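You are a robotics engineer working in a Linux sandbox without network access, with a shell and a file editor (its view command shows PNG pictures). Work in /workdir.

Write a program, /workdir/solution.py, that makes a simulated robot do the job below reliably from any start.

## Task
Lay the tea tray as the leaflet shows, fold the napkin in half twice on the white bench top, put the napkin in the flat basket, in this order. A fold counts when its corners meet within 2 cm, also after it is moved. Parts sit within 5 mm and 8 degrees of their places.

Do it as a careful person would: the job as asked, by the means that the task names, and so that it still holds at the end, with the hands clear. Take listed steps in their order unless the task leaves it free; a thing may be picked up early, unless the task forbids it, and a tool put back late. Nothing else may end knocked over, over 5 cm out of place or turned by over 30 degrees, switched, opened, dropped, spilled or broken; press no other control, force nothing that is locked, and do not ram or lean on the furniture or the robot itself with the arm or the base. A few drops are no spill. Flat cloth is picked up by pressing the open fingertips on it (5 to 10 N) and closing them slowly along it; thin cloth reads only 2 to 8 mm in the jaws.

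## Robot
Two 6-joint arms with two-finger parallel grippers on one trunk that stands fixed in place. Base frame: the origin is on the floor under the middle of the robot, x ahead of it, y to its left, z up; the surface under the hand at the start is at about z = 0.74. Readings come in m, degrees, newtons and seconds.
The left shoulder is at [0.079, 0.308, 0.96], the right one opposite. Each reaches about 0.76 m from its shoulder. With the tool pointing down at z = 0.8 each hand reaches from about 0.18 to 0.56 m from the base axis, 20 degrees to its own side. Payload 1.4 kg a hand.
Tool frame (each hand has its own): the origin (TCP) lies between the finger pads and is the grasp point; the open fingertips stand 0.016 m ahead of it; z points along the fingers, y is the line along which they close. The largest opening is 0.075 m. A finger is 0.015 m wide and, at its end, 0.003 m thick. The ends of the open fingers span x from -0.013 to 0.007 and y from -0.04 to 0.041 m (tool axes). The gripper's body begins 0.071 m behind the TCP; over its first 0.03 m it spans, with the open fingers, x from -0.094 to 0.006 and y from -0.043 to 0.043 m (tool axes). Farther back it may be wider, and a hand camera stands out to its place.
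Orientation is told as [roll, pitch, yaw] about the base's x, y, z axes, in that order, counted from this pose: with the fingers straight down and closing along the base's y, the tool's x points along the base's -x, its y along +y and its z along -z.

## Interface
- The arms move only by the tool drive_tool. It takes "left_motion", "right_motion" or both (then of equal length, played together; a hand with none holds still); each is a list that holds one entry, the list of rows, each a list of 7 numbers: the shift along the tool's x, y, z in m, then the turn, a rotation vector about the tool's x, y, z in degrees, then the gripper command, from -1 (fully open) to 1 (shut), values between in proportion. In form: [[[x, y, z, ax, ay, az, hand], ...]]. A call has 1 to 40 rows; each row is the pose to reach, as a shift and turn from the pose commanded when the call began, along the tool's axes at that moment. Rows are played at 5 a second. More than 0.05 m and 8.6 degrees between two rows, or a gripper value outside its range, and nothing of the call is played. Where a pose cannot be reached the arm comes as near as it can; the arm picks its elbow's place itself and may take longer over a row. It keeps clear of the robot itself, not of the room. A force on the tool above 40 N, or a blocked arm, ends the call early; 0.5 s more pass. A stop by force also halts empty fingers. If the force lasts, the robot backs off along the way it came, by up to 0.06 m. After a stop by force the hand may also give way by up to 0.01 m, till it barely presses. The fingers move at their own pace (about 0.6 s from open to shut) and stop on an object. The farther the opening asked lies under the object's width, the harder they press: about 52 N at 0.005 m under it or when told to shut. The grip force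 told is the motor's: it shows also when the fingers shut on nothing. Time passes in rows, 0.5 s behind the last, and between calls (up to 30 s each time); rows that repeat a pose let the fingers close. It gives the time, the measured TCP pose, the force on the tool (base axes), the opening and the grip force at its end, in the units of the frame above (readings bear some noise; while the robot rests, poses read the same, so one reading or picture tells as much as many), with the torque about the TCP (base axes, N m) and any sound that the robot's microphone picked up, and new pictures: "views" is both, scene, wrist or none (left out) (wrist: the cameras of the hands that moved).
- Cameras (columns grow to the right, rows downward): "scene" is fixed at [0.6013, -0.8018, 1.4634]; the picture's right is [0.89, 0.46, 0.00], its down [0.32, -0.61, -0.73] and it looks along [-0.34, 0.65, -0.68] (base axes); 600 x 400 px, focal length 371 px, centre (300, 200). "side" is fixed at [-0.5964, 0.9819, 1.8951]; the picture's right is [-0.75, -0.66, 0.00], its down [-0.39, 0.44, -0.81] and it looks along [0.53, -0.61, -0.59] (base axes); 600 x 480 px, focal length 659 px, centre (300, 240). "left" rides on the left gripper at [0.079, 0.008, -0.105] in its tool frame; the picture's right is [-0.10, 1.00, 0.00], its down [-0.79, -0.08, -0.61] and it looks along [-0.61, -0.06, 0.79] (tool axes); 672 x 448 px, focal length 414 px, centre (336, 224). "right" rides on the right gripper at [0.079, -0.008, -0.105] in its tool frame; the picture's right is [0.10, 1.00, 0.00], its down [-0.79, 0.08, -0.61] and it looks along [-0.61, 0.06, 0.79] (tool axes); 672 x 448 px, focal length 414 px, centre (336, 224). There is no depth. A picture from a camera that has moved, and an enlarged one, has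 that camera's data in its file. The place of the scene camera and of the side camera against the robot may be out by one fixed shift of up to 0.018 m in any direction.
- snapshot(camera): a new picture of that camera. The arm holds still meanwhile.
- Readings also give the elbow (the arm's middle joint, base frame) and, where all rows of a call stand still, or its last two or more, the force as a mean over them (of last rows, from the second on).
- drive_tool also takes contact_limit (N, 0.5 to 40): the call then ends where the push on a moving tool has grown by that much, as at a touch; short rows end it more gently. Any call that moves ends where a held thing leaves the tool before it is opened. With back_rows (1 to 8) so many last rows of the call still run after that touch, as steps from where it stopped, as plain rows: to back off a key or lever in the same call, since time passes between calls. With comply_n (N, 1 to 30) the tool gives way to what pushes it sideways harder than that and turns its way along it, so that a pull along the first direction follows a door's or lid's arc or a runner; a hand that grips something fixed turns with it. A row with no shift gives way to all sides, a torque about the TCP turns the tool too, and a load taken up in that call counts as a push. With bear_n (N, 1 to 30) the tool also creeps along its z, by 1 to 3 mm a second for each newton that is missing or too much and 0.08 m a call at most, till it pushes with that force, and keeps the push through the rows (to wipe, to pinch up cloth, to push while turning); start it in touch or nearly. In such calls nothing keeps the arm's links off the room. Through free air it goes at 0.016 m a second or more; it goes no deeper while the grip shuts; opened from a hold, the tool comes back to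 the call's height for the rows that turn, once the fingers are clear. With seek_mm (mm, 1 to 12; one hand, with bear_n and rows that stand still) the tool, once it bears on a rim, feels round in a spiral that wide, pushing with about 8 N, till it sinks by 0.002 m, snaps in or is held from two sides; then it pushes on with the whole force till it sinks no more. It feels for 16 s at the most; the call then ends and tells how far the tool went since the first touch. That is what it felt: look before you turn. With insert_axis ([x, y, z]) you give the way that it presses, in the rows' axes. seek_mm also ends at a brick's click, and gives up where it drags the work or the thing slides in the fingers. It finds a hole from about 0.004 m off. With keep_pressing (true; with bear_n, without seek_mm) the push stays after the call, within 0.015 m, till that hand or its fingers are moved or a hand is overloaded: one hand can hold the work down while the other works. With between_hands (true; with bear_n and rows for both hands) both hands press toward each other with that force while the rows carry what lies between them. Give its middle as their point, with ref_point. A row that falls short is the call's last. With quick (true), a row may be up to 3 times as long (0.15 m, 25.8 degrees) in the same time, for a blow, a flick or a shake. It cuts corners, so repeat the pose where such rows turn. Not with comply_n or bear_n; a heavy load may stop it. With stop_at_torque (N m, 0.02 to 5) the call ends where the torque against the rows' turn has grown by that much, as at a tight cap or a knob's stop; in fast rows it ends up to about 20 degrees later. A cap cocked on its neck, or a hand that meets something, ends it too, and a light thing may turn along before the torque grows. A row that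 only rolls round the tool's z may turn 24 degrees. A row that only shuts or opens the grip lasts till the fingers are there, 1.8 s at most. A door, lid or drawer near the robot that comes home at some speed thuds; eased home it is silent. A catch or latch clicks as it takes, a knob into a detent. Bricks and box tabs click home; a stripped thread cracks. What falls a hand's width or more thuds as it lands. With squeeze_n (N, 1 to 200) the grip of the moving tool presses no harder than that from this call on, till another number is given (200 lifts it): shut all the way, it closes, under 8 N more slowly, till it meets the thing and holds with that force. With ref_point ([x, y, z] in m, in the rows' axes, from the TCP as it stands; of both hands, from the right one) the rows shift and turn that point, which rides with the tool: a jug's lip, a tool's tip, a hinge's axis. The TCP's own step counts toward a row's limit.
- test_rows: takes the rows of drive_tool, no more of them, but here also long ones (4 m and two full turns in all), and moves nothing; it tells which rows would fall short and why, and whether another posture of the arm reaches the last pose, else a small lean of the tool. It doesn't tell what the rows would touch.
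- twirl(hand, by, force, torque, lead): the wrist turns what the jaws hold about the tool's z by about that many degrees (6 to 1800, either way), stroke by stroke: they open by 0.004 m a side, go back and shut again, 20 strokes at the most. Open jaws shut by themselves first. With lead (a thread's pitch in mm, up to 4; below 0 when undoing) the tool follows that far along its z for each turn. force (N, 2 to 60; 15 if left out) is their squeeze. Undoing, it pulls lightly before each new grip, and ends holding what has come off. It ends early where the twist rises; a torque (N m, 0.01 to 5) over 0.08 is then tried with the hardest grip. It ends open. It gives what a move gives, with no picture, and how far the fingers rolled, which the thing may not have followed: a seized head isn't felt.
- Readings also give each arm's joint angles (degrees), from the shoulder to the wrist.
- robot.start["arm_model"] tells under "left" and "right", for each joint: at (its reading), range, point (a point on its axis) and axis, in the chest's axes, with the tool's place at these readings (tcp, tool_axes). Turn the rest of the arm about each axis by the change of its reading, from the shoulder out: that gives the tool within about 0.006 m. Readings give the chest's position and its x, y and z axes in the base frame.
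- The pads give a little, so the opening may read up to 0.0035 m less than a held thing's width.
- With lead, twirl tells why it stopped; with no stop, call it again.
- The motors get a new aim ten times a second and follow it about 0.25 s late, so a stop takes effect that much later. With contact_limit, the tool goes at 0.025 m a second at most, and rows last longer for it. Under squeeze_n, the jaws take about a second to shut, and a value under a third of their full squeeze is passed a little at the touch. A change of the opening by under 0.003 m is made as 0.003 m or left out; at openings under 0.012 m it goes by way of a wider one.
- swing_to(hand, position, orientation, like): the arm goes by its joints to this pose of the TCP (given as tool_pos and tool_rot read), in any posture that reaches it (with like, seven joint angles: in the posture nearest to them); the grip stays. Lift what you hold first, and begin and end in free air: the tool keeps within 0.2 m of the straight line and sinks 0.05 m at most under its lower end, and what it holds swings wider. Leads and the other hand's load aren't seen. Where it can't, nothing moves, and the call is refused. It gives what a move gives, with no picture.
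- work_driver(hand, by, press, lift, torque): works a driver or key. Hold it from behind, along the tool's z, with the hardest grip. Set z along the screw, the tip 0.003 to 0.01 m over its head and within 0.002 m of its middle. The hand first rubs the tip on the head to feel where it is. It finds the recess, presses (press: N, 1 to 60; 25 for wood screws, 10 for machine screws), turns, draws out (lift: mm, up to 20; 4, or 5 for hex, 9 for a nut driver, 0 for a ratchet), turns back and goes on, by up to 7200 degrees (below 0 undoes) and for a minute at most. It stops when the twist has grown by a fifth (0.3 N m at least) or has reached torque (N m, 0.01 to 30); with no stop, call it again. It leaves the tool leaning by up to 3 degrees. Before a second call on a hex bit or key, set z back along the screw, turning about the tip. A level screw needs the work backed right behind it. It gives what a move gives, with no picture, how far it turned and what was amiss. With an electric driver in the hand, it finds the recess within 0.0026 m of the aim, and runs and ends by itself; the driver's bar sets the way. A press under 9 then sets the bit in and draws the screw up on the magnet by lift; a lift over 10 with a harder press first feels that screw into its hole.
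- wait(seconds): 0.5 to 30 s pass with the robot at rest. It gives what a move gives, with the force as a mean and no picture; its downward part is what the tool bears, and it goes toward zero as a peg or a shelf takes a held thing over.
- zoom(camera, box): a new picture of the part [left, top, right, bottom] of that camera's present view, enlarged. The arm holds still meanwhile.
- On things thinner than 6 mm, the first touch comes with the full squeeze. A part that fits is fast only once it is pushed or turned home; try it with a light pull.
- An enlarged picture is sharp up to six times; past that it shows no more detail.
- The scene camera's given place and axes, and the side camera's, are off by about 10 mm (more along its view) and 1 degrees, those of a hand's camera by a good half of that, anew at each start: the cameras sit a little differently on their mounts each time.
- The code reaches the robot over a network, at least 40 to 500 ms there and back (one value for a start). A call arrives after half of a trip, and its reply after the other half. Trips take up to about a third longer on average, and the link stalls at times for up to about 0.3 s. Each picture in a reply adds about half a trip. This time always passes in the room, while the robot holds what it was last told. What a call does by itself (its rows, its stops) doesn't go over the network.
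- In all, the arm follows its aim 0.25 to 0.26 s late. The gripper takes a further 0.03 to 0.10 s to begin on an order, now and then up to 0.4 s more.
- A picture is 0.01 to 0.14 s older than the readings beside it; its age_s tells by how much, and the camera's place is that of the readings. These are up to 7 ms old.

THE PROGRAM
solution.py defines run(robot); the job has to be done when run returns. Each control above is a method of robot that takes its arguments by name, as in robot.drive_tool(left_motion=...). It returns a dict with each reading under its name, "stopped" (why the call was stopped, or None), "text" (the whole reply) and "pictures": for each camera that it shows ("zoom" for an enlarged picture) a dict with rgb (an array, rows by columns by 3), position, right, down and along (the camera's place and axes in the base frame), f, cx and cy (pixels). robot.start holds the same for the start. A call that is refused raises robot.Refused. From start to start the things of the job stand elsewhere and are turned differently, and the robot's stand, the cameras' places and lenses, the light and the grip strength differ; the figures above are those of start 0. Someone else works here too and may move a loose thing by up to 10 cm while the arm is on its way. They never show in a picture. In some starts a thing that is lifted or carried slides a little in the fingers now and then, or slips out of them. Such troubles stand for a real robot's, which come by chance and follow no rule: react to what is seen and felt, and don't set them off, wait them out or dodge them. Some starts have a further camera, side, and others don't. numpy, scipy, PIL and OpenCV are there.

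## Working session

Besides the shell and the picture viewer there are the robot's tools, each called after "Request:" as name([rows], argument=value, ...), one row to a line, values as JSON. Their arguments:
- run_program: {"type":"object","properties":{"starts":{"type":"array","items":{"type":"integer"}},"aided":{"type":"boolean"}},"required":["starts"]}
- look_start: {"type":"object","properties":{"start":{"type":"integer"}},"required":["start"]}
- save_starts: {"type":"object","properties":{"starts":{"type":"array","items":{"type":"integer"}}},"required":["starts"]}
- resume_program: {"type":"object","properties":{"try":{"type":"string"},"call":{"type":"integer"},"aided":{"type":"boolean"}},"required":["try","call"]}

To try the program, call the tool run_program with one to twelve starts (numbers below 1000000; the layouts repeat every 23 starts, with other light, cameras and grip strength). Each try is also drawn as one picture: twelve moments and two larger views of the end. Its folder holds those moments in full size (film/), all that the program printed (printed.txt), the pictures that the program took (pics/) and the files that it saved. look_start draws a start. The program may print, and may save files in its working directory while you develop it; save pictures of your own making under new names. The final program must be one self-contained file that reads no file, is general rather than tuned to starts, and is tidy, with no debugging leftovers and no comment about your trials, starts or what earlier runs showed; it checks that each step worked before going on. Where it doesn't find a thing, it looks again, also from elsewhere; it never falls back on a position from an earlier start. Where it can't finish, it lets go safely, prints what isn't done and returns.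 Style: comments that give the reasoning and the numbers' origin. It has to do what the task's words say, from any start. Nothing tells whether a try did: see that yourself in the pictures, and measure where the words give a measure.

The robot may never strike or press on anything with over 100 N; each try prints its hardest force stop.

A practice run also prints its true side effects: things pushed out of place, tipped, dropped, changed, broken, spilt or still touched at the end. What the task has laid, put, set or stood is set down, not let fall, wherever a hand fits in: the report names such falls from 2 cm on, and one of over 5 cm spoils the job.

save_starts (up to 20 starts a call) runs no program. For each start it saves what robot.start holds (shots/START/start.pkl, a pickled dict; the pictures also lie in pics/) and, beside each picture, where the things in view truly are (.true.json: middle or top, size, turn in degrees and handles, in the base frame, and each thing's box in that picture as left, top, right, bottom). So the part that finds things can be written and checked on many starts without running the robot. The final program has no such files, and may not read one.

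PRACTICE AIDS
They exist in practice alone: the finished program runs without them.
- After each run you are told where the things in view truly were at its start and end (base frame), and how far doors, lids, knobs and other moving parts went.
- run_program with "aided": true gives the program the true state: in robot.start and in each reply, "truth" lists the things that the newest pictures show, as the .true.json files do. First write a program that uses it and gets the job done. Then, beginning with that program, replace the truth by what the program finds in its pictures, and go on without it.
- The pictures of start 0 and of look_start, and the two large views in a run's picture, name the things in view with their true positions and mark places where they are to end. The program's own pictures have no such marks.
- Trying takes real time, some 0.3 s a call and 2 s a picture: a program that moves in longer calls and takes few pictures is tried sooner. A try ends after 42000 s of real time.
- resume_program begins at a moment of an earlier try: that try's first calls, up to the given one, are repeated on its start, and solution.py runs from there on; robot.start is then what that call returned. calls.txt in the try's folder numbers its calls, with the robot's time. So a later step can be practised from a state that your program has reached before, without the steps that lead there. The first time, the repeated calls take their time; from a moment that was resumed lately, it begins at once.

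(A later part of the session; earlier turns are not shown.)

```bash
cd /workdir && ls && wc -l src/*.py && cat build.sh mk.sh && cat src/80_napkin.py src/82_pinch.py
```

```text
build.sh
cal1.py
cal2.py
cal3.py
cal4.py
caldata.pkl
caldata2.pkl
crop.py
dev_util.py
dr.sh
dry.py
exp
fake.py
fing.pkl
fing.py
fr.py
lay.py
leaf.pkl
lib.py
mk.sh
old
pics
runs
seq.py
sh.py
shapes.pkl
shots
show.py
shp.py
shpfit.py
shut.py
solution.py
src
start0
stops.py
sv.py
t1.py
t10.py
t11.py
t12.py
t13.py
t14.py
t15.py
t16.py
t17.py
t18.py
t19.py
t2.py
t20.py
t21.py
t22.py
t23.py
t24.py
t25.py
t26.py
t27.py
t28.py
t29.py
t3.py
t30.py
t31.py
t32.py
t33.py
t34.py
t35.py
t36.py
t4.py
t40.py
t41.py
t42.py
t43.py
t44.py
t45.py
t46.py
t47.py
t48.py
t49.py
t5.py
t50.py
t51.py
t52.py
t53.py
t54.py
t55.py
t56.py
t57.py
t58.py
t59.py
t6.py
t60.py
t61.py
t62.py
t63.py
t64.py
t65.py
t66.py
t67.py
t68.py
t69.py
t7.py
t70.py
t71.py
t8.py
t9.py
tr.sh
v
    73 src/10_geometry.py
   148 src/20_arm.py
   103 src/25_body.py
   120 src/30_view.py
   243 src/35_calibrate.py
    98 src/40_shapes.py
   225 src/45_parts.py
    40 src/47_leaflet.py
   211 src/50_room.py
   113 src/60_survey.py
   385 src/70_tray.py
   124 src/80_napkin.py
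   224 src/82_pinch.py
   278 src/85_folds.py
  2385 total
#!/bin/bash
cd /workdir
if [ -z "$1" ]; then cat src/*.py > solution.py; else cat src/*.py exp/devlog.py "$@" > solution.py; fi
cat src/*.py > lib.py
python3 -c "import ast;ast.parse(open('solution.py').read())"; date
#!/bin/sh
cd /workdir; cat src/*.py exp/devlog.py exp/cals.py exp/nap.py "$@" > solution.py
# ---------------------------------------------------------------- seeing the napkin

NAPKIN = Kind('napkin', None, [((0.14, 0.8), (-0.1, 0.035))], None)
CLOTH_GRID = grid_over([0.13, -0.62], [0.76, 0.42], 0.001)


class Sheet(namedtuple('Sheet', 'origin way')):
    """A frame on the bench, in millimetres and degrees: v runs toward the compass direction `way`, u to its right."""

    @property
    def u(self):
        return flat(self.way - np.pi / 2)

    @property
    def v(self):
        return flat(self.way)

    def at(self, u, v, z=0):
        return at_height(self.origin, BENCH) + (u * self.u + v * self.v + z * UP) / 1000

    def local(self, points):
        return (points - self.at(0, 0)) @ np.c_[self.u, self.v, UP] * 1000

    def moved(self, u, v):
        return Sheet(self.at(u, v), self.way)

    def pinch(self, arm, u, v, z, way, lean, tilt, spin):
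        return Pinch(arm, self.at(u, v, z), self.way + rad(way), *rad([lean, tilt, spin]))


def off_tray(room, points):
    """The tray's wood is reddish too, so it must not count as cloth."""
    return (abs(room.tray.local(points)[..., :2]) > TRAY_HALF + 0.008).any(axis=-1)


class Cloth:
    """The napkin's outline as seen from above, pieced together from pictures; its edges lie about `level`."""

    def __init__(self, room, views, level):
        views = [view.without(room.parts) for view in views]
        red = sum(view.from_above(tint_of(view, NAPKIN), CLOTH_GRID, level) for view in views)
        shown = sum(view.from_above(view.clear, CLOTH_GRID, level) for view in views)
        red = red / np.maximum(shown, 0.9) * off_tray(room, np.insert(CLOTH_GRID, 2, BENCH, axis=-1))
        # Closing by 15 mm takes out the white stripes.
        mask = cv2.morphologyEx((red > 0.5).astype(np.uint8), cv2.MORPH_CLOSE, np.ones((15, 15)))
        contour = max(cv2.findContours(mask, cv2.RETR_EXTERNAL, cv2.CHAIN_APPROX_NONE)[0], key=len, default=())
        if len(contour) < 120:
            raise Trouble('the napkin is not to be seen')
        columns, rows = contour[:, 0].T
        self.outline = np.insert(CLOTH_GRID[rows, columns], 2, BENCH, axis=1)
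        self.sure = cv2.erode((shown > 0.9).astype(np.uint8), np.ones((15, 15)))[rows, columns] > 0
        (x, y), self.size, degrees = cv2.minAreaRect(self.outline[:, :2].astype(np.float32))
        self.middle, self.way = np.array([x, y, BENCH]), rad(degrees)

    def farthest(self, direction):
        return self.outline[(self.outline @ direction).argmax()]

    def hem(self, point, outward):
        """Where the line through a point leaves the outline in this direction."""
        near = self.outline[abs((self.outline - point) @ np.cross(UP, outward)) < 0.007]
        if not len(near):
            raise Trouble('the napkin has an odd shape')
        reach = (near - point) @ outward
        return point + np.median(reach[reach > reach.max() - 0.008]) * outward

    def middle_of_side(self, outward):
        """The point of a side that lies halfway between the two hems that meet it."""
        along = np.cross(UP, outward)
        ends = [self.hem(self.farthest(outward + way) - 0.018 * outward, way) for way in (along, -along)]
        return self.hem((ends[0] + ends[1]) / 2, outward)

    def squared(self, way):
        """The frame in the outline's middle that runs along its sides and most nearly this way."""
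        return Sheet(self.middle, way + wrapped(4 * (self.way - way)) / 4)

    def near_left(self, way):
        """The frame in the near left corner that runs along the near side."""
        rough = self.squared(way)
        quarter = np.ptp(rough.local(self.outline)[:, 0]) / 4
        a, b = (self.hem(rough.at(u, 0), -rough.v) for u in (-1.3 * quarter, 1.3 * quarter))
        sheet = Sheet(a, heading(b - a) + np.pi / 2)
        left = self.hem(sheet.at(0, 35), -sheet.u)
        return Sheet(self.hem(left + 0.02 * sheet.u, -sheet.v), sheet.way).moved(-20, 0)


def find_napkin(room, spot, level):
    """Look at the napkin, which lay about this spot, till all of its outline has been seen."""
    views = []
    for swing in (0, -35, 35, -60, 60, 15):
        views += islice(looks_at(room, spot, [swing], 0, 0.38), 1)
        with suppress(Trouble):
            cloth = Cloth(room, views, level) if views else None
            if cloth and cloth.sure.mean() > 0.97:
                return cloth
            spot = cloth.outline[~cloth.sure].mean(axis=0) if cloth else spot
    raise Trouble('the napkin is not to be seen whole')


def flat_corner(room, view, near, outward):
    """The corner, pointing `outward`, of cloth that lies flat within 5 cm of a place."""
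    cloth = Cloth(room, [view], BENCH + 0.002)
    reach = np.where(np.linalg.norm(cloth.outline - near, axis=1) < 0.05, cloth.outline @ outward, -np.inf)
    if not np.isfinite(reach.max()) or not cloth.sure[reach.argmax()]:
        raise Trouble('the lower corner of the napkin is not to be seen')
    return cloth.outline[reach.argmax()]


def raised_corner(room, views, near, outward):
    """The corner, pointing `outward`, of cloth that stands in the air near a place, where two sight lines cross."""
    across_rays = []
    for view in views:
        pixels = grid_over([0.5, 0.5], view.size, 1).swapaxes(0, 1)
        red = tint_of(view, NAPKIN) * view.without(room.parts).clear * off_tray(room, view.on_level(pixels, TRAY_RIM))
        expected, beyond = view.pixels(np.array([near, near + 0.01 * outward]))
        pieces = cv2.connectedComponents(((red > 0.5) & (np.linalg.norm(pixels - expected, axis=2) < 90)).astype(np.uint8))[1]
        sizes = np.bincount(pieces.ravel())
        cloth = pixels[(pieces > 0) & (sizes[pieces] > 60)]
        if not len(cloth):
            raise Trouble('the raised corner of the napkin is not to be seen')
        ray = unit(view.rays(cloth[(cloth @ (beyond - expected)).argmax()]))
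        across_rays.append(np.eye(3) - np.outer(ray, ray))
    return np.linalg.solve(sum(across_rays), sum(plane @ view.place for plane, view in zip(across_rays, views)))


# ---------------------------------------------------------------- hands at the cloth

class Pinch(namedtuple('Pinch', 'arm tips way lean tilt spin')):
    """A hand at the cloth, known by the middle of its fingertips.

    From straight down the fingers lean toward the compass direction `way` and tilt to the left of it.
    With a spin of 90 degrees about themselves, either way round, they close along `way`.
    """

    @property
    def axes(self):
        return about_z(self.way) @ turn([0, -self.lean, 0]) @ turn([self.tilt, 0, 0]) @ FINGERS_DOWN @ about_z(self.spin)

    def shifted(self, by):
        return self._replace(tips=self.tips + by)

    def backed(self, by):
        return self.shifted(-by * self.axes[:, 2])

    def opened(self, gap):
        """Where the hand is once it has opened this far with its lower finger staying put."""
        across_jaws = self.axes[:, 1]
        return self.shifted(gap / 2 * np.sign(across_jaws[2]) * across_jaws)

    def toward(self, other, share):
        return Pinch(self.arm, *(a + share * (b - a) for a, b in zip(self[1:], other[1:])))

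    def posture(self, seed=None):
        return self.arm.solve(self.tips - FINGERTIP * self.axes[:, 2], self.axes, seed)

    def reached(self, seed):
        """The posture, with the fingers leaning outward by as much as a bent elbow demands."""
        level = flat(self.arm.bearing(self.tips)[0] - np.pi / 2)
        for lean in rad(np.arange(0, 25, 2)):
            axes = turn(lean * level) @ self.axes
            q = self.arm.solve(self.tips - FINGERTIP * axes[:, 2], axes, seed)
            if q is not None and q[2] > TIGHT_ELBOW:
                return q
        q = self.posture(seed)
        if q is None:
            raise Trouble(f'the {self.arm.side} arm does not reach that far')
        return q


# A pinch that the cloth calls for; the changes of its way, lean, tilt and spin (degrees) that the cloth
# puts up with; the opening; and a function that gives the other pinches that go with it.
Station = namedtuple('Station', 'pinch leeway gap company', defaults=(((), (), (), ()), 0.0, lambda pinch: []))
Plan = namedtuple('Plan', 'cost stages')
NO_PLAN = Plan(np.inf, None)
TIGHT_ELBOW = rad(31)


def strain(value, easy, limit):
    """A cost that grows from 0, where a value is easy, to 3 at its limit, and has no end beyond that."""
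    share = (value - easy) / (limit - easy)
    return np.inf if share > 1 else 3 * max(0.0, share) ** 2


class Planner:
    """Picks, within the stations' leeway, pinches that the arms reach with ease and that keep them clear."""

    def __init__(self, room):
        self.room = room
        self.gauges = {arm: room.gauge(arm, alone=True, touching=True) for arm in room.body.arms}

    def fit(self, station, change):
        """The station's pinch with a change, what it costs the arm, and the balls that fill the arm."""
        pinch = Pinch(*station.pinch[:2], *(np.array(station.pinch[2:]) + rad(change)))
        cost, balls = 0.0, []
        for one in [pinch] + station.company(pinch):
            q = one.posture()
            if q is None or q[2] < TIGHT_ELBOW:
                return pinch, np.inf, None
            cost = max(cost, strain(q[2], EASY_ELBOW + 0.1, TIGHT_ELBOW) + strain(abs(q[5]), rad(100), rad(113))
                       + strain(self.gauges[one.arm](q, station.gap), 0.02, 0.002))
            balls.append(arm_balls(one.arm, q, station.gap))
        return pinch, cost, [np.concatenate(column) for column in zip(*balls)]

    def choose(self, stage, changes_before, limit):
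        """The cheapest pinches for one stage: (cost, pinches, their changes). Ten degrees of change cost 1."""
        offers = [[((abs(change).sum() + abs(change - before).sum() / 2) / 10, change, cache(partial(self.fit, station, change)))
                   for change in np.array(list(product(*((0, *more) for more in station.leeway))))]
                  for station, before in zip(stage, changes_before)]
        best = limit, None, None
        for offer in sorted(product(*offers), key=lambda offer: sum(cost for cost, _, _ in offer)):
            costs, changes, fits = zip(*offer)
            if sum(costs) >= best[0]:
                break
            pinches, strains, balls = zip(*(fit() for fit in fits))
            cost = sum(costs) + sum(strains)
            if cost < best[0] and len(balls) == 2:
                (one, radii), (other, other_radii) = balls
                cost += strain((cdist(one, other) - radii[:, None] - other_radii).min(), 0.018, 0.004)
            if cost < best[0]:
                best = cost, list(pinches), changes
        return best

    def arrange(self, stages, limit=np.inf):
        """A plan, cheaper than `limit`, for stages that each hold a station for one hand or for both."""
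        total, chosen, changes = 0.0, [], {}
        for stage in stages:
            arms = [station.pinch.arm for station in stage]
            cost, pinches, new = self.choose(stage, [changes.get(arm, 0) for arm in arms], limit - total)
            if not pinches:
                return NO_PLAN
            total, chosen = total + cost, chosen + [pinches]
            changes.update(zip(arms, new))
        return Plan(total, chosen)


def move(room, stages, step=0.012, rows=None, **options):
    """Move the hands together through stages, each a pinch for every hand, by `step` a row or in so many rows a stage."""
    tracks = {pinch.arm: [pinch.arm.goal] for pinch in stages[0]}
    for before, after in zip([[arm.pinch for arm in tracks]] + stages, stages):
        count = rows or 1 + int(max(max(np.linalg.norm(b.tips - a.tips) / step, np.linalg.norm(turn_of(b.axes @ a.axes.T)) / rad(6))
                                    for a, b in zip(before, after)))
        for (a, b), row in product(zip(before, after), range(count)):
            tracks[a.arm].append(a.toward(b, (row + 1) / count).reached(tracks[a.arm][-1]))
    if not room.body.play({arm: track[1:] for arm, track in tracks.items()}, cloth=True, **options):
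        raise Trouble('a hand was stopped at the napkin')
    for pinch in stages[-1]:
        pinch.arm.pinch = pinch


def raised(pinches, by):
    return [pinch.shifted(by * UP) for pinch in pinches]


def hover(room, pinch, gap):
    """Take the open hand to a pinch by a clear way."""
    goal = pinch.posture()
    if goal is None or not room.go(pinch.arm, goal, gap):
        raise Trouble(f'no clear way for the {pinch.arm.side} hand to the napkin')
    pinch.arm.pinch = pinch


def feel_bench(arm, height):
    """The middle of the fingertips is known to be this far above the bench: take the arm's error in height out."""
    arm.shift = arm.shift - (arm.tips()[2] - BENCH - height) * UP


def change_jaws(room, pinches, gap):
    """Go to these pinches while the opening changes in step, by 8 mm a row."""
    count = 2 + int(abs(gap - pinches[0].arm.jaws) / 0.008)
    move(room, [pinches], rows=count, gaps={pinch.arm: np.linspace(pinch.arm.jaws, gap, count + 1)[1:] for pinch in pinches})


def shut(room, pinches, pushes=None):
    """Shut the jaws slowly, which a low squeeze does, and then hard."""
    move(room, [pinches], rows=1, gaps={pinch.arm: 0.0 for pinch in pinches}, pushes=pushes, squeeze_n=30)
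    move(room, [pinches], rows=3, pushes=pushes, squeeze_n=200)


def check_cloth(pinches, least):
    """The jaws read 1.1 mm on one ply and 1.6 to 2.2 mm on two."""
    for pinch in pinches:
        if pinch.arm.gap < least:
            raise Trouble(f'the {pinch.arm.side} hand has not got hold of the napkin')


def let_go(room, pinches):
    """Open just enough, and draw the fingers out along themselves."""
    wide = [pinch.opened(0.016) for pinch in pinches]
    change_jaws(room, wide, 0.016)
    move(room, [[pinch.backed(0.05) for pinch in wide]], 0.008)


def press(room, pinches, force):
    """Press the fingertips on the cloth, a millimetre thick, till the force reads right; gives the pushes for that."""
    pushes = {pinch.arm: 0.0 for pinch in pinches}
    for _ in range(4):
        more = {arm: np.clip(push + force - arm.force[2], 0, 20) for arm, push in pushes.items()}
        for pinch in pinches:
            feel_bench(pinch.arm, 0.001)
            pinch.arm.goal, pinch.arm.pinch = pinch.posture(pinch.arm.goal), pinch
        move(room, [pinches], rows=5, pushes={arm: np.interp(range(1, 6), [0, 3], [pushes[arm], more[arm]]) for arm in more})
        pushes = more
        if all(abs(arm.force[2] - force) < 1.5 for arm in pushes):
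            break
    for arm in pushes:
        feel_bench(arm, 0.001)
    return pushes


def pinch_up(room, pinches, gap):
    """Press open fingertips on flat cloth and close them along it, which raises a ridge between them."""
    for pinch in raised(pinches, 0.05):
        hover(room, pinch, gap)
    move(room, [raised(pinches, 0.012)])
    room.body.settle([pinch.arm for pinch in pinches], 0.001, 3)
    move(room, [raised(pinches, -0.004)], 0.004)
    pushes = press(room, pinches, 11)
    shut(room, pinches, pushes)
    move(room, [pinches], rows=3, pushes={arm: np.linspace(push, 0, 4)[1:] for arm, push in pushes.items()})
    for pinch in pinches:
        feel_bench(pinch.arm, 0.001)
    check_cloth(pinches, 0.0008)


def astride(pinch, gap):
    """The open hand that shuts to this pinch with its lower fingertip keeping its height."""
    return pinch.shifted(gap / 2 * abs(pinch.axes[2, 1]) * UP)


def crease_company(gap, pinch):
    beside = astride(pinch, gap).shifted(-0.02 * flat(pinch.way))
    return [astride(pinch, gap), beside, beside.shifted(0.04 * UP)]


def take_crease(room, pinch, gap):
    """Grip a crease without pressing on it, which would shift the layers: the lower finger skims the bench."""
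    over, beside, above = crease_company(gap, pinch)
    hover(room, above, gap)
    move(room, [raised([beside], 0.008)])
    room.body.settle([pinch.arm], 0.001, 3)
    move(room, [raised([beside], -0.007)] * 2, 0.004)
    feel_bench(pinch.arm, over.tips[2] - pinch.tips[2])
    move(room, [raised([beside], 0.022), raised([over], 0.022), [over]], 0.008)
    room.body.settle([pinch.arm], 0.001, 3)
    change_jaws(room, [pinch], 0.012)
    shut(room, [pinch])
    check_cloth([pinch], 0.0008)
```

```bash
cd /workdir && cat src/85_folds.py && cat t71.py t45.py
```

```text
# ---------------------------------------------------------------- folding the napkin
#
# The napkin is 304 mm square and limp. A flap that is turned over springs back and drags its layers apart,
# so both folds are draped: the cloth is lifted till it hangs and is then laid down in the wanted shape.
# The tables give fingertip places in mm in a Sheet, and way, lean, tilt and spin in degrees.

def free_space(room, sheet, us, vs):
    """The least distance of a rectangle of the bench from everything that stands on it."""
    points = sheet.at(*np.moveaxis(grid_over(*np.transpose([us, vs]), 10).reshape(-1, 2, 1), 1, 0))
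    gaps = [(abs(thing.local(points)[:, :2]) - half).max(axis=1) for thing, half in ((room.tray, TRAY_HALF), (room.basket, BASKET_HALF))]
    gaps += [np.linalg.norm((points - part.place)[:, :2], axis=1) - part.kind.shape.radius for part in room.parts]
    return np.min(gaps + [room.leaflet.distance(points)])


def best_sheet(candidates, planners):
    """Of (cost, sheet) candidates the sheet that is cheapest with its plans, each made by planner(sheet, limit)."""
    best, least = None, np.inf
    for cost, sheet in sorted(candidates, key=lambda candidate: candidate[0]):
        for planner in planners:
            cost += planner(sheet, least - cost).cost if cost < least else 0
        if cost < least:
            best, least = sheet, cost
    if not best:
        raise Trouble('there is no room on the bench to fold the napkin in')
    trace('SHEET', best.origin, round(np.degrees(best.way)), round(least, 1))
    return best


def sheets(xs, ys, ways):
    return [Sheet(np.array([x, y, BENCH]), rad(way)) for x, y, way in product(xs, ys, ways)]


# First fold: both hands pinch the centre line, so that the halves hang down equally, and draw it toward the
# robot till the napkin lies behind it as a strip. Rows: v from the strip's crease, z, lean.
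# The hems, 140 mm below the pinch, first graze the bench and so come to trail; a slack lay would tuck them under.
FIRST_LAY = [(223, 175, 0), (223, 145, 0), (213, 127, 0), (148, 120, 0), (108, 95, 15), (73, 60, 35), (40, 28, 38), (18, 6, 38)]
# With 55 mm between the fingertips the ridge is high enough to be held.
RIDGE_GAP = 0.055


def first_stations(arm, line, half, strip, tilt, spin):
    def station(sheet, u, v, z, lean, leans, *more):
        return Station(sheet.pinch(arm, u - arm.sign * half, v, z, 0, lean, -tilt * np.sign(spin), spin), ((), leans, (), ()), *more)
    in_air = (12, -12, 24, -24, 34)
    return ([station(line, 0, 0, 0, -0.3, (), RIDGE_GAP, lambda pinch: raised([pinch], 0.05)), station(line, 0, 0, 175, 0, in_air)]
            + [station(strip, 152, v, z, lean, in_air if z > 90 else (-12,)) for v, z, lean in FIRST_LAY])


def plan_first_fold(planner, line, half, strip, limit=np.inf):
    """Each hand keeps one tilt throughout, since a change would twist the crease; it has its camera outside if it can."""
    hands, extra = [], 0.0
    for arm in planner.gauges:
        best, least, price = None, limit - extra, 0.0
        for tilt, side in sorted(product((0, 8, 16, 24, 32), (1, -1)), key=lambda style: style[0] - 10 * style[1]):
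            stations, cost = first_stations(arm, line, half, strip, tilt, 90 * side * arm.sign), tilt / 8 + 1 - side
            total = cost + planner.arrange([[station] for station in stations], least - cost).cost
            if total < least:
                best, least, price = stations, total, cost
        if not best:
            return NO_PLAN
        hands, extra = hands + [best], extra + price
    plan = planner.arrange(list(zip(*hands)), limit - extra)
    return plan._replace(cost=plan.cost + extra)


def strip_spot(planner, line, half):
    """Where the strip is best laid: in easy reach for both folds."""
    candidates = [(strain(free_space(planner.room, sheet, (0, 305), (0, 235)), 0.035, 0.008), sheet)
                  for sheet in sheets(np.arange(0.28, 0.43, 0.02), line.origin[1] + np.arange(-0.06, 0.22, 0.02), range(0, 41, 8))]
    return best_sheet(candidates, [partial(plan_pick, planner), partial(plan_first_fold, planner, line, half)])


def first_fold(room, cloth):
    """Fold the flat napkin to a strip with its crease toward the robot; gives where that should lie."""
    square, planner = cloth.squared(0.0), Planner(room)
    left, right = cloth.middle_of_side(-square.u), cloth.middle_of_side(square.u)
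    # The pinches sit 30 mm inside the side hems; farther in, the crease's ends would flare.
    line, half = Sheet((left + right) / 2, heading(right - left) + np.pi / 2), apart(left, right) * 500 - 30
    probe('flat', line, half)
    strip = strip_spot(planner, line, half)
    stages = plan_first_fold(planner, line, half, strip).stages
    for arm in room.body.arms:
        room.park(arm)
    pinch_up(room, stages[0], RIDGE_GAP)
    probe('pinched', line)
    move(room, [raised(stages[0], 0.012)], 0.004)
    move(room, stages[1:4], 0.014)
    move(room, stages[3:4], rows=6)
    move(room, stages[4:-1])
    move(room, stages[-1:], 0.008)
    probe('laid', strip)
    let_go(room, stages[-1])
    return strip


# Second fold, taking up: the right hand grips the crease at the strip's left end and lifts it, turning so
# that the end of the strip stands on edge like a fin. The left hand can then grip the fin's free corner,
# both its layers, by their faces.
CREASE_GAP, FIN_GAP = 0.04, 0.064
FIN_LIFT = [(28, 20, 45, 10, 35, -8, -65), (50, 43, 80, 25, 45, -5, -35), (68, 58, 96, 45, 45, 0, 0)]
# Where the fin's free corner hangs, and where the corner is to be in the left hand (tool axes, from the fingertips).
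FIN_CORNER, BITE = (6, 157, 32), np.array([-0.031, 0.0, -0.012])
# Each hand's row while the strip hangs from both: v, z over the table's, way, lean, tilt, spin; and its leeway.
HANGING = {'left': ((122, 0, -90, 25, 0, -100), ((), (-10, 10, 20, 30), (12, 24), (-15,))),
           'right': ((18, -5, 5, 55, 0, 0), ((15, -15), (-10, 10), (), ()))}
HANG_HEIGHT = 305


def hanging(room, sheet, u, z, twist=0):
    """Stations that hold the strip's end level. `twist` turns the right hand toward the way that the strip is drawn."""
    stations = []
    for arm in room.body.arms:
        (v, higher, way, lean, tilt, spin), leeway = HANGING[arm.side]
        stations.append(Station(sheet.pinch(arm, u, v, z + higher, way, lean, tilt, spin + twist * (arm.sign < 0)), leeway))
    return stations


def fin_company(pinch):
    """The two pinches from which the left hand looks at the corner, and the one from which it goes in."""
    return [pinch.backed(0.085).shifted(side * pinch.axes[:, 1]) for side in (-0.03, 0.03)] + [pinch.backed(0.04)]


def plan_pick(planner, strip, limit=np.inf):
    left, right = planner.gauges
    crease = Station(strip.pinch(right, 19, 13, 1, 0, 20, -10, -90), ((10,), (8,), (), ()), CREASE_GAP, partial(crease_company, CREASE_GAP))
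    lifts = [Station(strip.pinch(right, *row), ((-15,), (10,), (), ())) for row in FIN_LIFT]
    corner = strip.pinch(left, *FIN_CORNER, -90, 35, 0, -130)
    grip = Station(corner.shifted(-corner.axes @ BITE), ((20,), (10, -10), (), ()), FIN_GAP, fin_company)
    rise = [Station(strip.pinch(left, 37, 128, 72, -90, 30, 0, -120), ((), (10, 20), (12, 24), ())),
            Station(strip.pinch(right, 45, 25, 110, 25, 50, 0, 0), ((-15,), (-10,), (), ()))]
    return planner.arrange([[crease], [lifts[0]], [lifts[1]], [grip, lifts[2]], rise,
                            hanging(planner.room, strip, 40, 200), hanging(planner.room, strip, 20, HANG_HEIGHT)], limit)


def take_end(room, strip):
    """Take the strip by its left end with both hands and lift it till it hangs free."""
    left, right = room.body.arms
    stages = plan_pick(Planner(room), strip).stages
    if not stages:
        raise Trouble('the hands do not reach the end of the strip')
    room.park(left)
    take_crease(room, stages[0][0], CREASE_GAP)
    grip, fin = stages[3]
    move(room, stages[1:3] + [[fin]])
    room.body.settle([right], 0.002, 2)
    probe('fin', strip)
    views, looks = [], fin_company(grip)[:2]
    hover(room, looks[0], FIN_GAP)
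    for look in looks:
        move(room, [[look]])
        room.body.settle([left], 0.002, 1)
        views.append(room.body.look(left))
    expected = strip.at(*FIN_CORNER)
    corner = raised_corner(room, views, expected, expected - fin.tips)
    corner = probe('corner', strip, corner, 2)
    if np.linalg.norm(corner - expected) > 0.045:
        raise Trouble('the end of the strip has not come up')
    grip = grip.shifted(corner - grip.tips - grip.axes @ BITE)
    move(room, [[grip.backed(0.04)], [grip]], 0.008)
    room.body.settle([left], 0.0015, 2)
    change_jaws(room, [grip], 0.012)
    shut(room, [grip])
    check_cloth([grip], 0.0014)
    move(room, stages[4:], 0.014)
    probe('hang', strip)


# Second fold, laying: rows (u, z, twist) in a Sheet that has the strip's free end at u = 0. The end grazes the
# bench, is dragged a little so that it lies straight, and half of the strip is paid out behind it.
SECOND_LAY = [(-67, HANG_HEIGHT, 0), (-60, 280, 12), (-37, 266, 24), (28, 252, 40), (98, 240, 40), (143, 195, 40),
              (173, 150, 36), (160, 147, 32)]
# Then the held end goes back over the laid half, the jaws turning to lie flat: the left hand's row, the right one's.
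FOLD_BACK = [((114, 122, 130, -86, 32, 0, -97), (114, 17, 127, 0, 55, 0, 0)),
             ((72, 122, 92, -82, 42, 0, -94), (76, 17, 93, 0, 52, 0, -38)),
             ((40, 122, 51, -77, 50, 0, -91), (45, 17, 56, 0, 48, 0, -68)),
             ((19, 122, 20, -75, 55, 0, -90), (24, 17, 28, 0, 45, 0, -85))]
BACK_LEEWAY = ((15, -15), (10, -10), (12, 24), ()), ((15,), (-10, -20), (), (20,))
LOWER_CORNER = (0, 148)


def plan_lay(planner, spot, limit=np.inf):
    stages = [hanging(planner.room, spot, *row) for row in SECOND_LAY]
    stages += [[Station(spot.pinch(arm, *row), leeway) for arm, row, leeway in zip(planner.gauges, rows, BACK_LEEWAY)]
               for rows in FOLD_BACK]
    stages[-1][0] = stages[-1][0]._replace(gap=0.016, company=lambda pinch: [pinch.shifted(-0.012 * UP), pinch.backed(0.05)])
    stages[-1][1] = stages[-1][1]._replace(gap=0.02, company=lambda pinch: [pinch.shifted(-0.035 * spot.v)])
    return planner.arrange(stages, limit)


def lay_spot(room):
    """Where the second fold is best made: in easy reach, and so that the packet can be drawn into the basket."""
    planner = Planner(room)
    candidates = [(strain(free_space(room, sheet, (-50, 185), (-15, 170)), 0.035, 0.008) + detour(room, sheet), sheet)
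                  for sheet in sheets(np.arange(0.28, 0.43, 0.02), room.basket.place[1] + np.arange(0.22, 0.46, 0.02), range(0, 41, 8))]
    return best_sheet(candidates, [partial(plan_lay, planner), partial(plan_stow, planner)])


def second_fold(room, strip, spot):
    """Fold the strip to a packet that has its open end at the spot and its crease on the right."""
    left, right = room.body.arms
    stages = plan_lay(Planner(room), spot).stages
    take_end(room, strip)
    move(room, stages[:1], 0.012)
    move(room, stages[:1], rows=5)
    probe('over', spot)
    move(room, stages[1:5])
    probe('drawn', spot)
    move(room, stages[5:8])
    probe('apex', spot)
    # Halfway back the left hand's camera sees the lower corner, and the rest of the way is aimed at that.
    move(room, stages[8:10], 0.01)
    expected = spot.at(*LOWER_CORNER)
    # The corner that shows is the upper layer's, which ends up about 8 mm longer than the one under it.
    lower = flat_corner(room, room.body.look(left), expected, spot.v - spot.u) + 0.004 * spot.u
    lower = probe('lower', spot, lower, 0)
    move(room, [[pinch.shifted(lower - expected) for pinch in stage] for stage in stages[9:] + stages[-1:]], 0.008)
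    probe('down', spot)
    change_jaws(room, [right.pinch.opened(0.016)], 0.02)
    move(room, [[right.pinch.shifted(0.006 * UP - 0.035 * spot.v)]], 0.008)
    last = left.pinch._replace(tips=at_height(lower - left.pinch.axes @ BITE, BENCH + 0.009))
    move(room, [[last]] * 2, 0.006)
    probe('low', spot)
    let_go(room, [last])
    move(room, [raised([left.pinch], 0.03)])
    return Sheet(spot.origin + lower - expected, spot.way)


# ---------------------------------------------------------------- into the basket
#
# Hung from one pinch the packet would fall open. So it is drawn along the bench by its crease, which keeps
# the layers trailing in line, and over the basket's rim.

PACKET_GAP = 0.05
# Rows (v, z, lean) in the lane; the crease ends 77 mm past the middle, which is half the packet's length.
INTO_BASKET = [(135, 50, 40), (80, 52, 40), (0, 48, 35), (-50, 36, 28), (-64, 10, 25)]


def lane(room):
    """The frame in the basket's middle whose v leads out over its left side."""
    return Sheet(room.basket.place, np.pi / 2 + wrapped(4 * room.basket.yaw) / 4)


def detour(room, packet):
    """What it costs that the packet has too short a run to swing into the lane."""
    aside, run, _ = lane(room).local(packet.at(152, 74))
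    return max(0, abs(aside) - 0.6 * (run - 135)) / 20


def plan_stow(planner, packet, limit=np.inf, crease=152):
    right, way_in = planner.room.body.right, lane(planner.room)
    grip = packet.pinch(right, crease - DEPTH, 74, 1, 90, 20, 0, 90)
    leeway = (), (-10, 10), (10, -10, -20), ()
    stations = [Station(grip, ((), (), (10, -10, -20), ()), PACKET_GAP, partial(crease_company, PACKET_GAP)),
                Station(packet.pinch(right, crease - 5, 74, 22, 90, 35, 0, 90), leeway)]
    stations += [Station(way_in.pinch(right, 0, v, z, 0, lean, 0, 90), leeway, 0.016) for v, z, lean in INTO_BASKET]
    return planner.arrange([[station] for station in stations], limit)


DEPTH = 13


def stow(room, cloth, way):
    """Draw the packet into the basket."""
    packet = cloth.near_left(way)
    crease = packet.local(cloth.hem(packet.at(100, 74), packet.u))[0]
    probe('packet', packet, crease)
    stages = plan_stow(Planner(room), packet, crease=crease).stages
    if not stages:
        raise Trouble('the right hand does not reach the crease of the napkin')
    take_crease(room, stages[0][0], PACKET_GAP)
    probe('gripped', packet)
    move(room, stages[1:2], 0.008)
    move(room, stages[2:3], 0.01)
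    probe('entry', lane(room))
    move(room, stages[3:-1])
    move(room, stages[-1:], 0.008)
    probe('in', lane(room))
    let_go(room, stages[-1])
# planner over laid rooms
import sys,time; from fake import *
exec(open('exp/cals.py').read())
def trace(*a): print(*[np.round(x,2) if isinstance(x,np.ndarray) else x for x in a[1:]],end=' | ')
import lib; lib.trace=trace; lib.probe=lambda *a:None
src=open('t45.py').read(); exec(src[src.index('def laid_room'):src.index('if __name__')])
BY={int(k)%23:k for k in CALS}
def devs(plan,idx): return [[np.degrees(p[2:]).round().astype(int).tolist() for p in plan.stages[i]] for i in idx]
for n in map(int,sys.argv[1].split(',')):
    room,C=laid_room(n,BY.get(n,'100')); t0=time.time(); print(n,end=' '); planner=Planner(room)
    left,right=(C[0]+C[3])/2,(C[1]+C[2])/2; line,half=Sheet((left+right)/2,heading(right-left)+np.pi/2),122
    try:
        strip=strip_spot(planner,line,half); print('pick %.1f f1 %.1f'%(plan_pick(planner,strip).cost,plan_first_fold(planner,line,half,strip).cost),'%ds'%(time.time()-t0),end=' ')
    except Trouble as e: print('NO STRIP',end=' ')
    t0=time.time()
    try:
        spot=lay_spot(room); print('lay %.1f stow %.1f detour %.1f'%(plan_lay(planner,spot).cost,plan_stow(planner,spot).cost,detour(room,spot)),lane(room).local(spot.at(152,74))[:2].round(),'%ds'%(time.time()-t0),end='')
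    except Trouble as e: print('NO SPOT',end='')
    print(flush=True)
import sys,os,time; from fake import *
exec(open('solution.py').read().replace("open('trace.txt','w',buffering=1)","None")); trace=lambda *a:None
def laid_room(n,cal='100'):
    st=load(n); T=truth(n)
    class B: pass
    B.arms=B.left,B.right=Arm(st,'left'),Arm(st,'right'); B.other=lambda a: B.arms[a is B.left]
    for a in B.arms:
        o,sh,m,r=map(np.array,CALS[cal][a.side]); a.offset,a.shift,a.mount,a.mount_axes=o,sh,m,turn(r)
    room=Room(B); room.unknown=0; room.leaflet=Leaflet([.72,0,BENCH],0.,1.); N={t['name']:t for t in T}
    room.tray,room.basket=(K(*N[k]['centre'][:2],rad(N[k]['yaw'])) for K,k in((Tray,'tea tray'),(Basket,'flat basket')))
    for kind,xy in((TEAPOT,(-.045,.035)),(TIN,(.075,.05)),(CUP,(-.075,-.058)),(CUP,(0,-.058)),(CUP,(.075,-.058))):
        room.parts.append(Part(kind,at_height(room.tray.place+room.tray.axes@[*xy,0],TRAY_FLOOR),room.tray.axes))
    return room,np.array(N['napkin']['own_corners'])
if __name__=='__main__':
  for n in map(int,sys.argv[1].split(',')):
    room,C=laid_room(n); c=C.mean(0); print(n,c.round(2))
    for al in (40,50,60,75) if c[1]<.02 else (-40,-50,-60,-75):
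      print(' al',al,' y',(c[1]+np.arange(.08,-.1,-.02)).round(2))
      for x in (.45,.425,.40):
        s=''
        for y in c[1]+np.arange(.08,-.1,-.02):
            m,a=np.array([x,y,BENCH]),rad(al)
            if free_room(room,m,a,np.array([.08,.152]),min(.235,c[0]-.16))<.005: s+='    #  '; continue
            s+='   '+'.2'[all(plan(room,[end_mark(m,a,i)],.056,.045,112) for i in(.015,.04))]+''.join('.+-'[d*bool(plan(room,[lay_marks(m,a,d)[i] for i in(-1,0)]+[(at_height(c,BENCH+.001),0.,(0,))],.122,0.))] for d in(1,-1))+' '
        print('  ',x,s)
```

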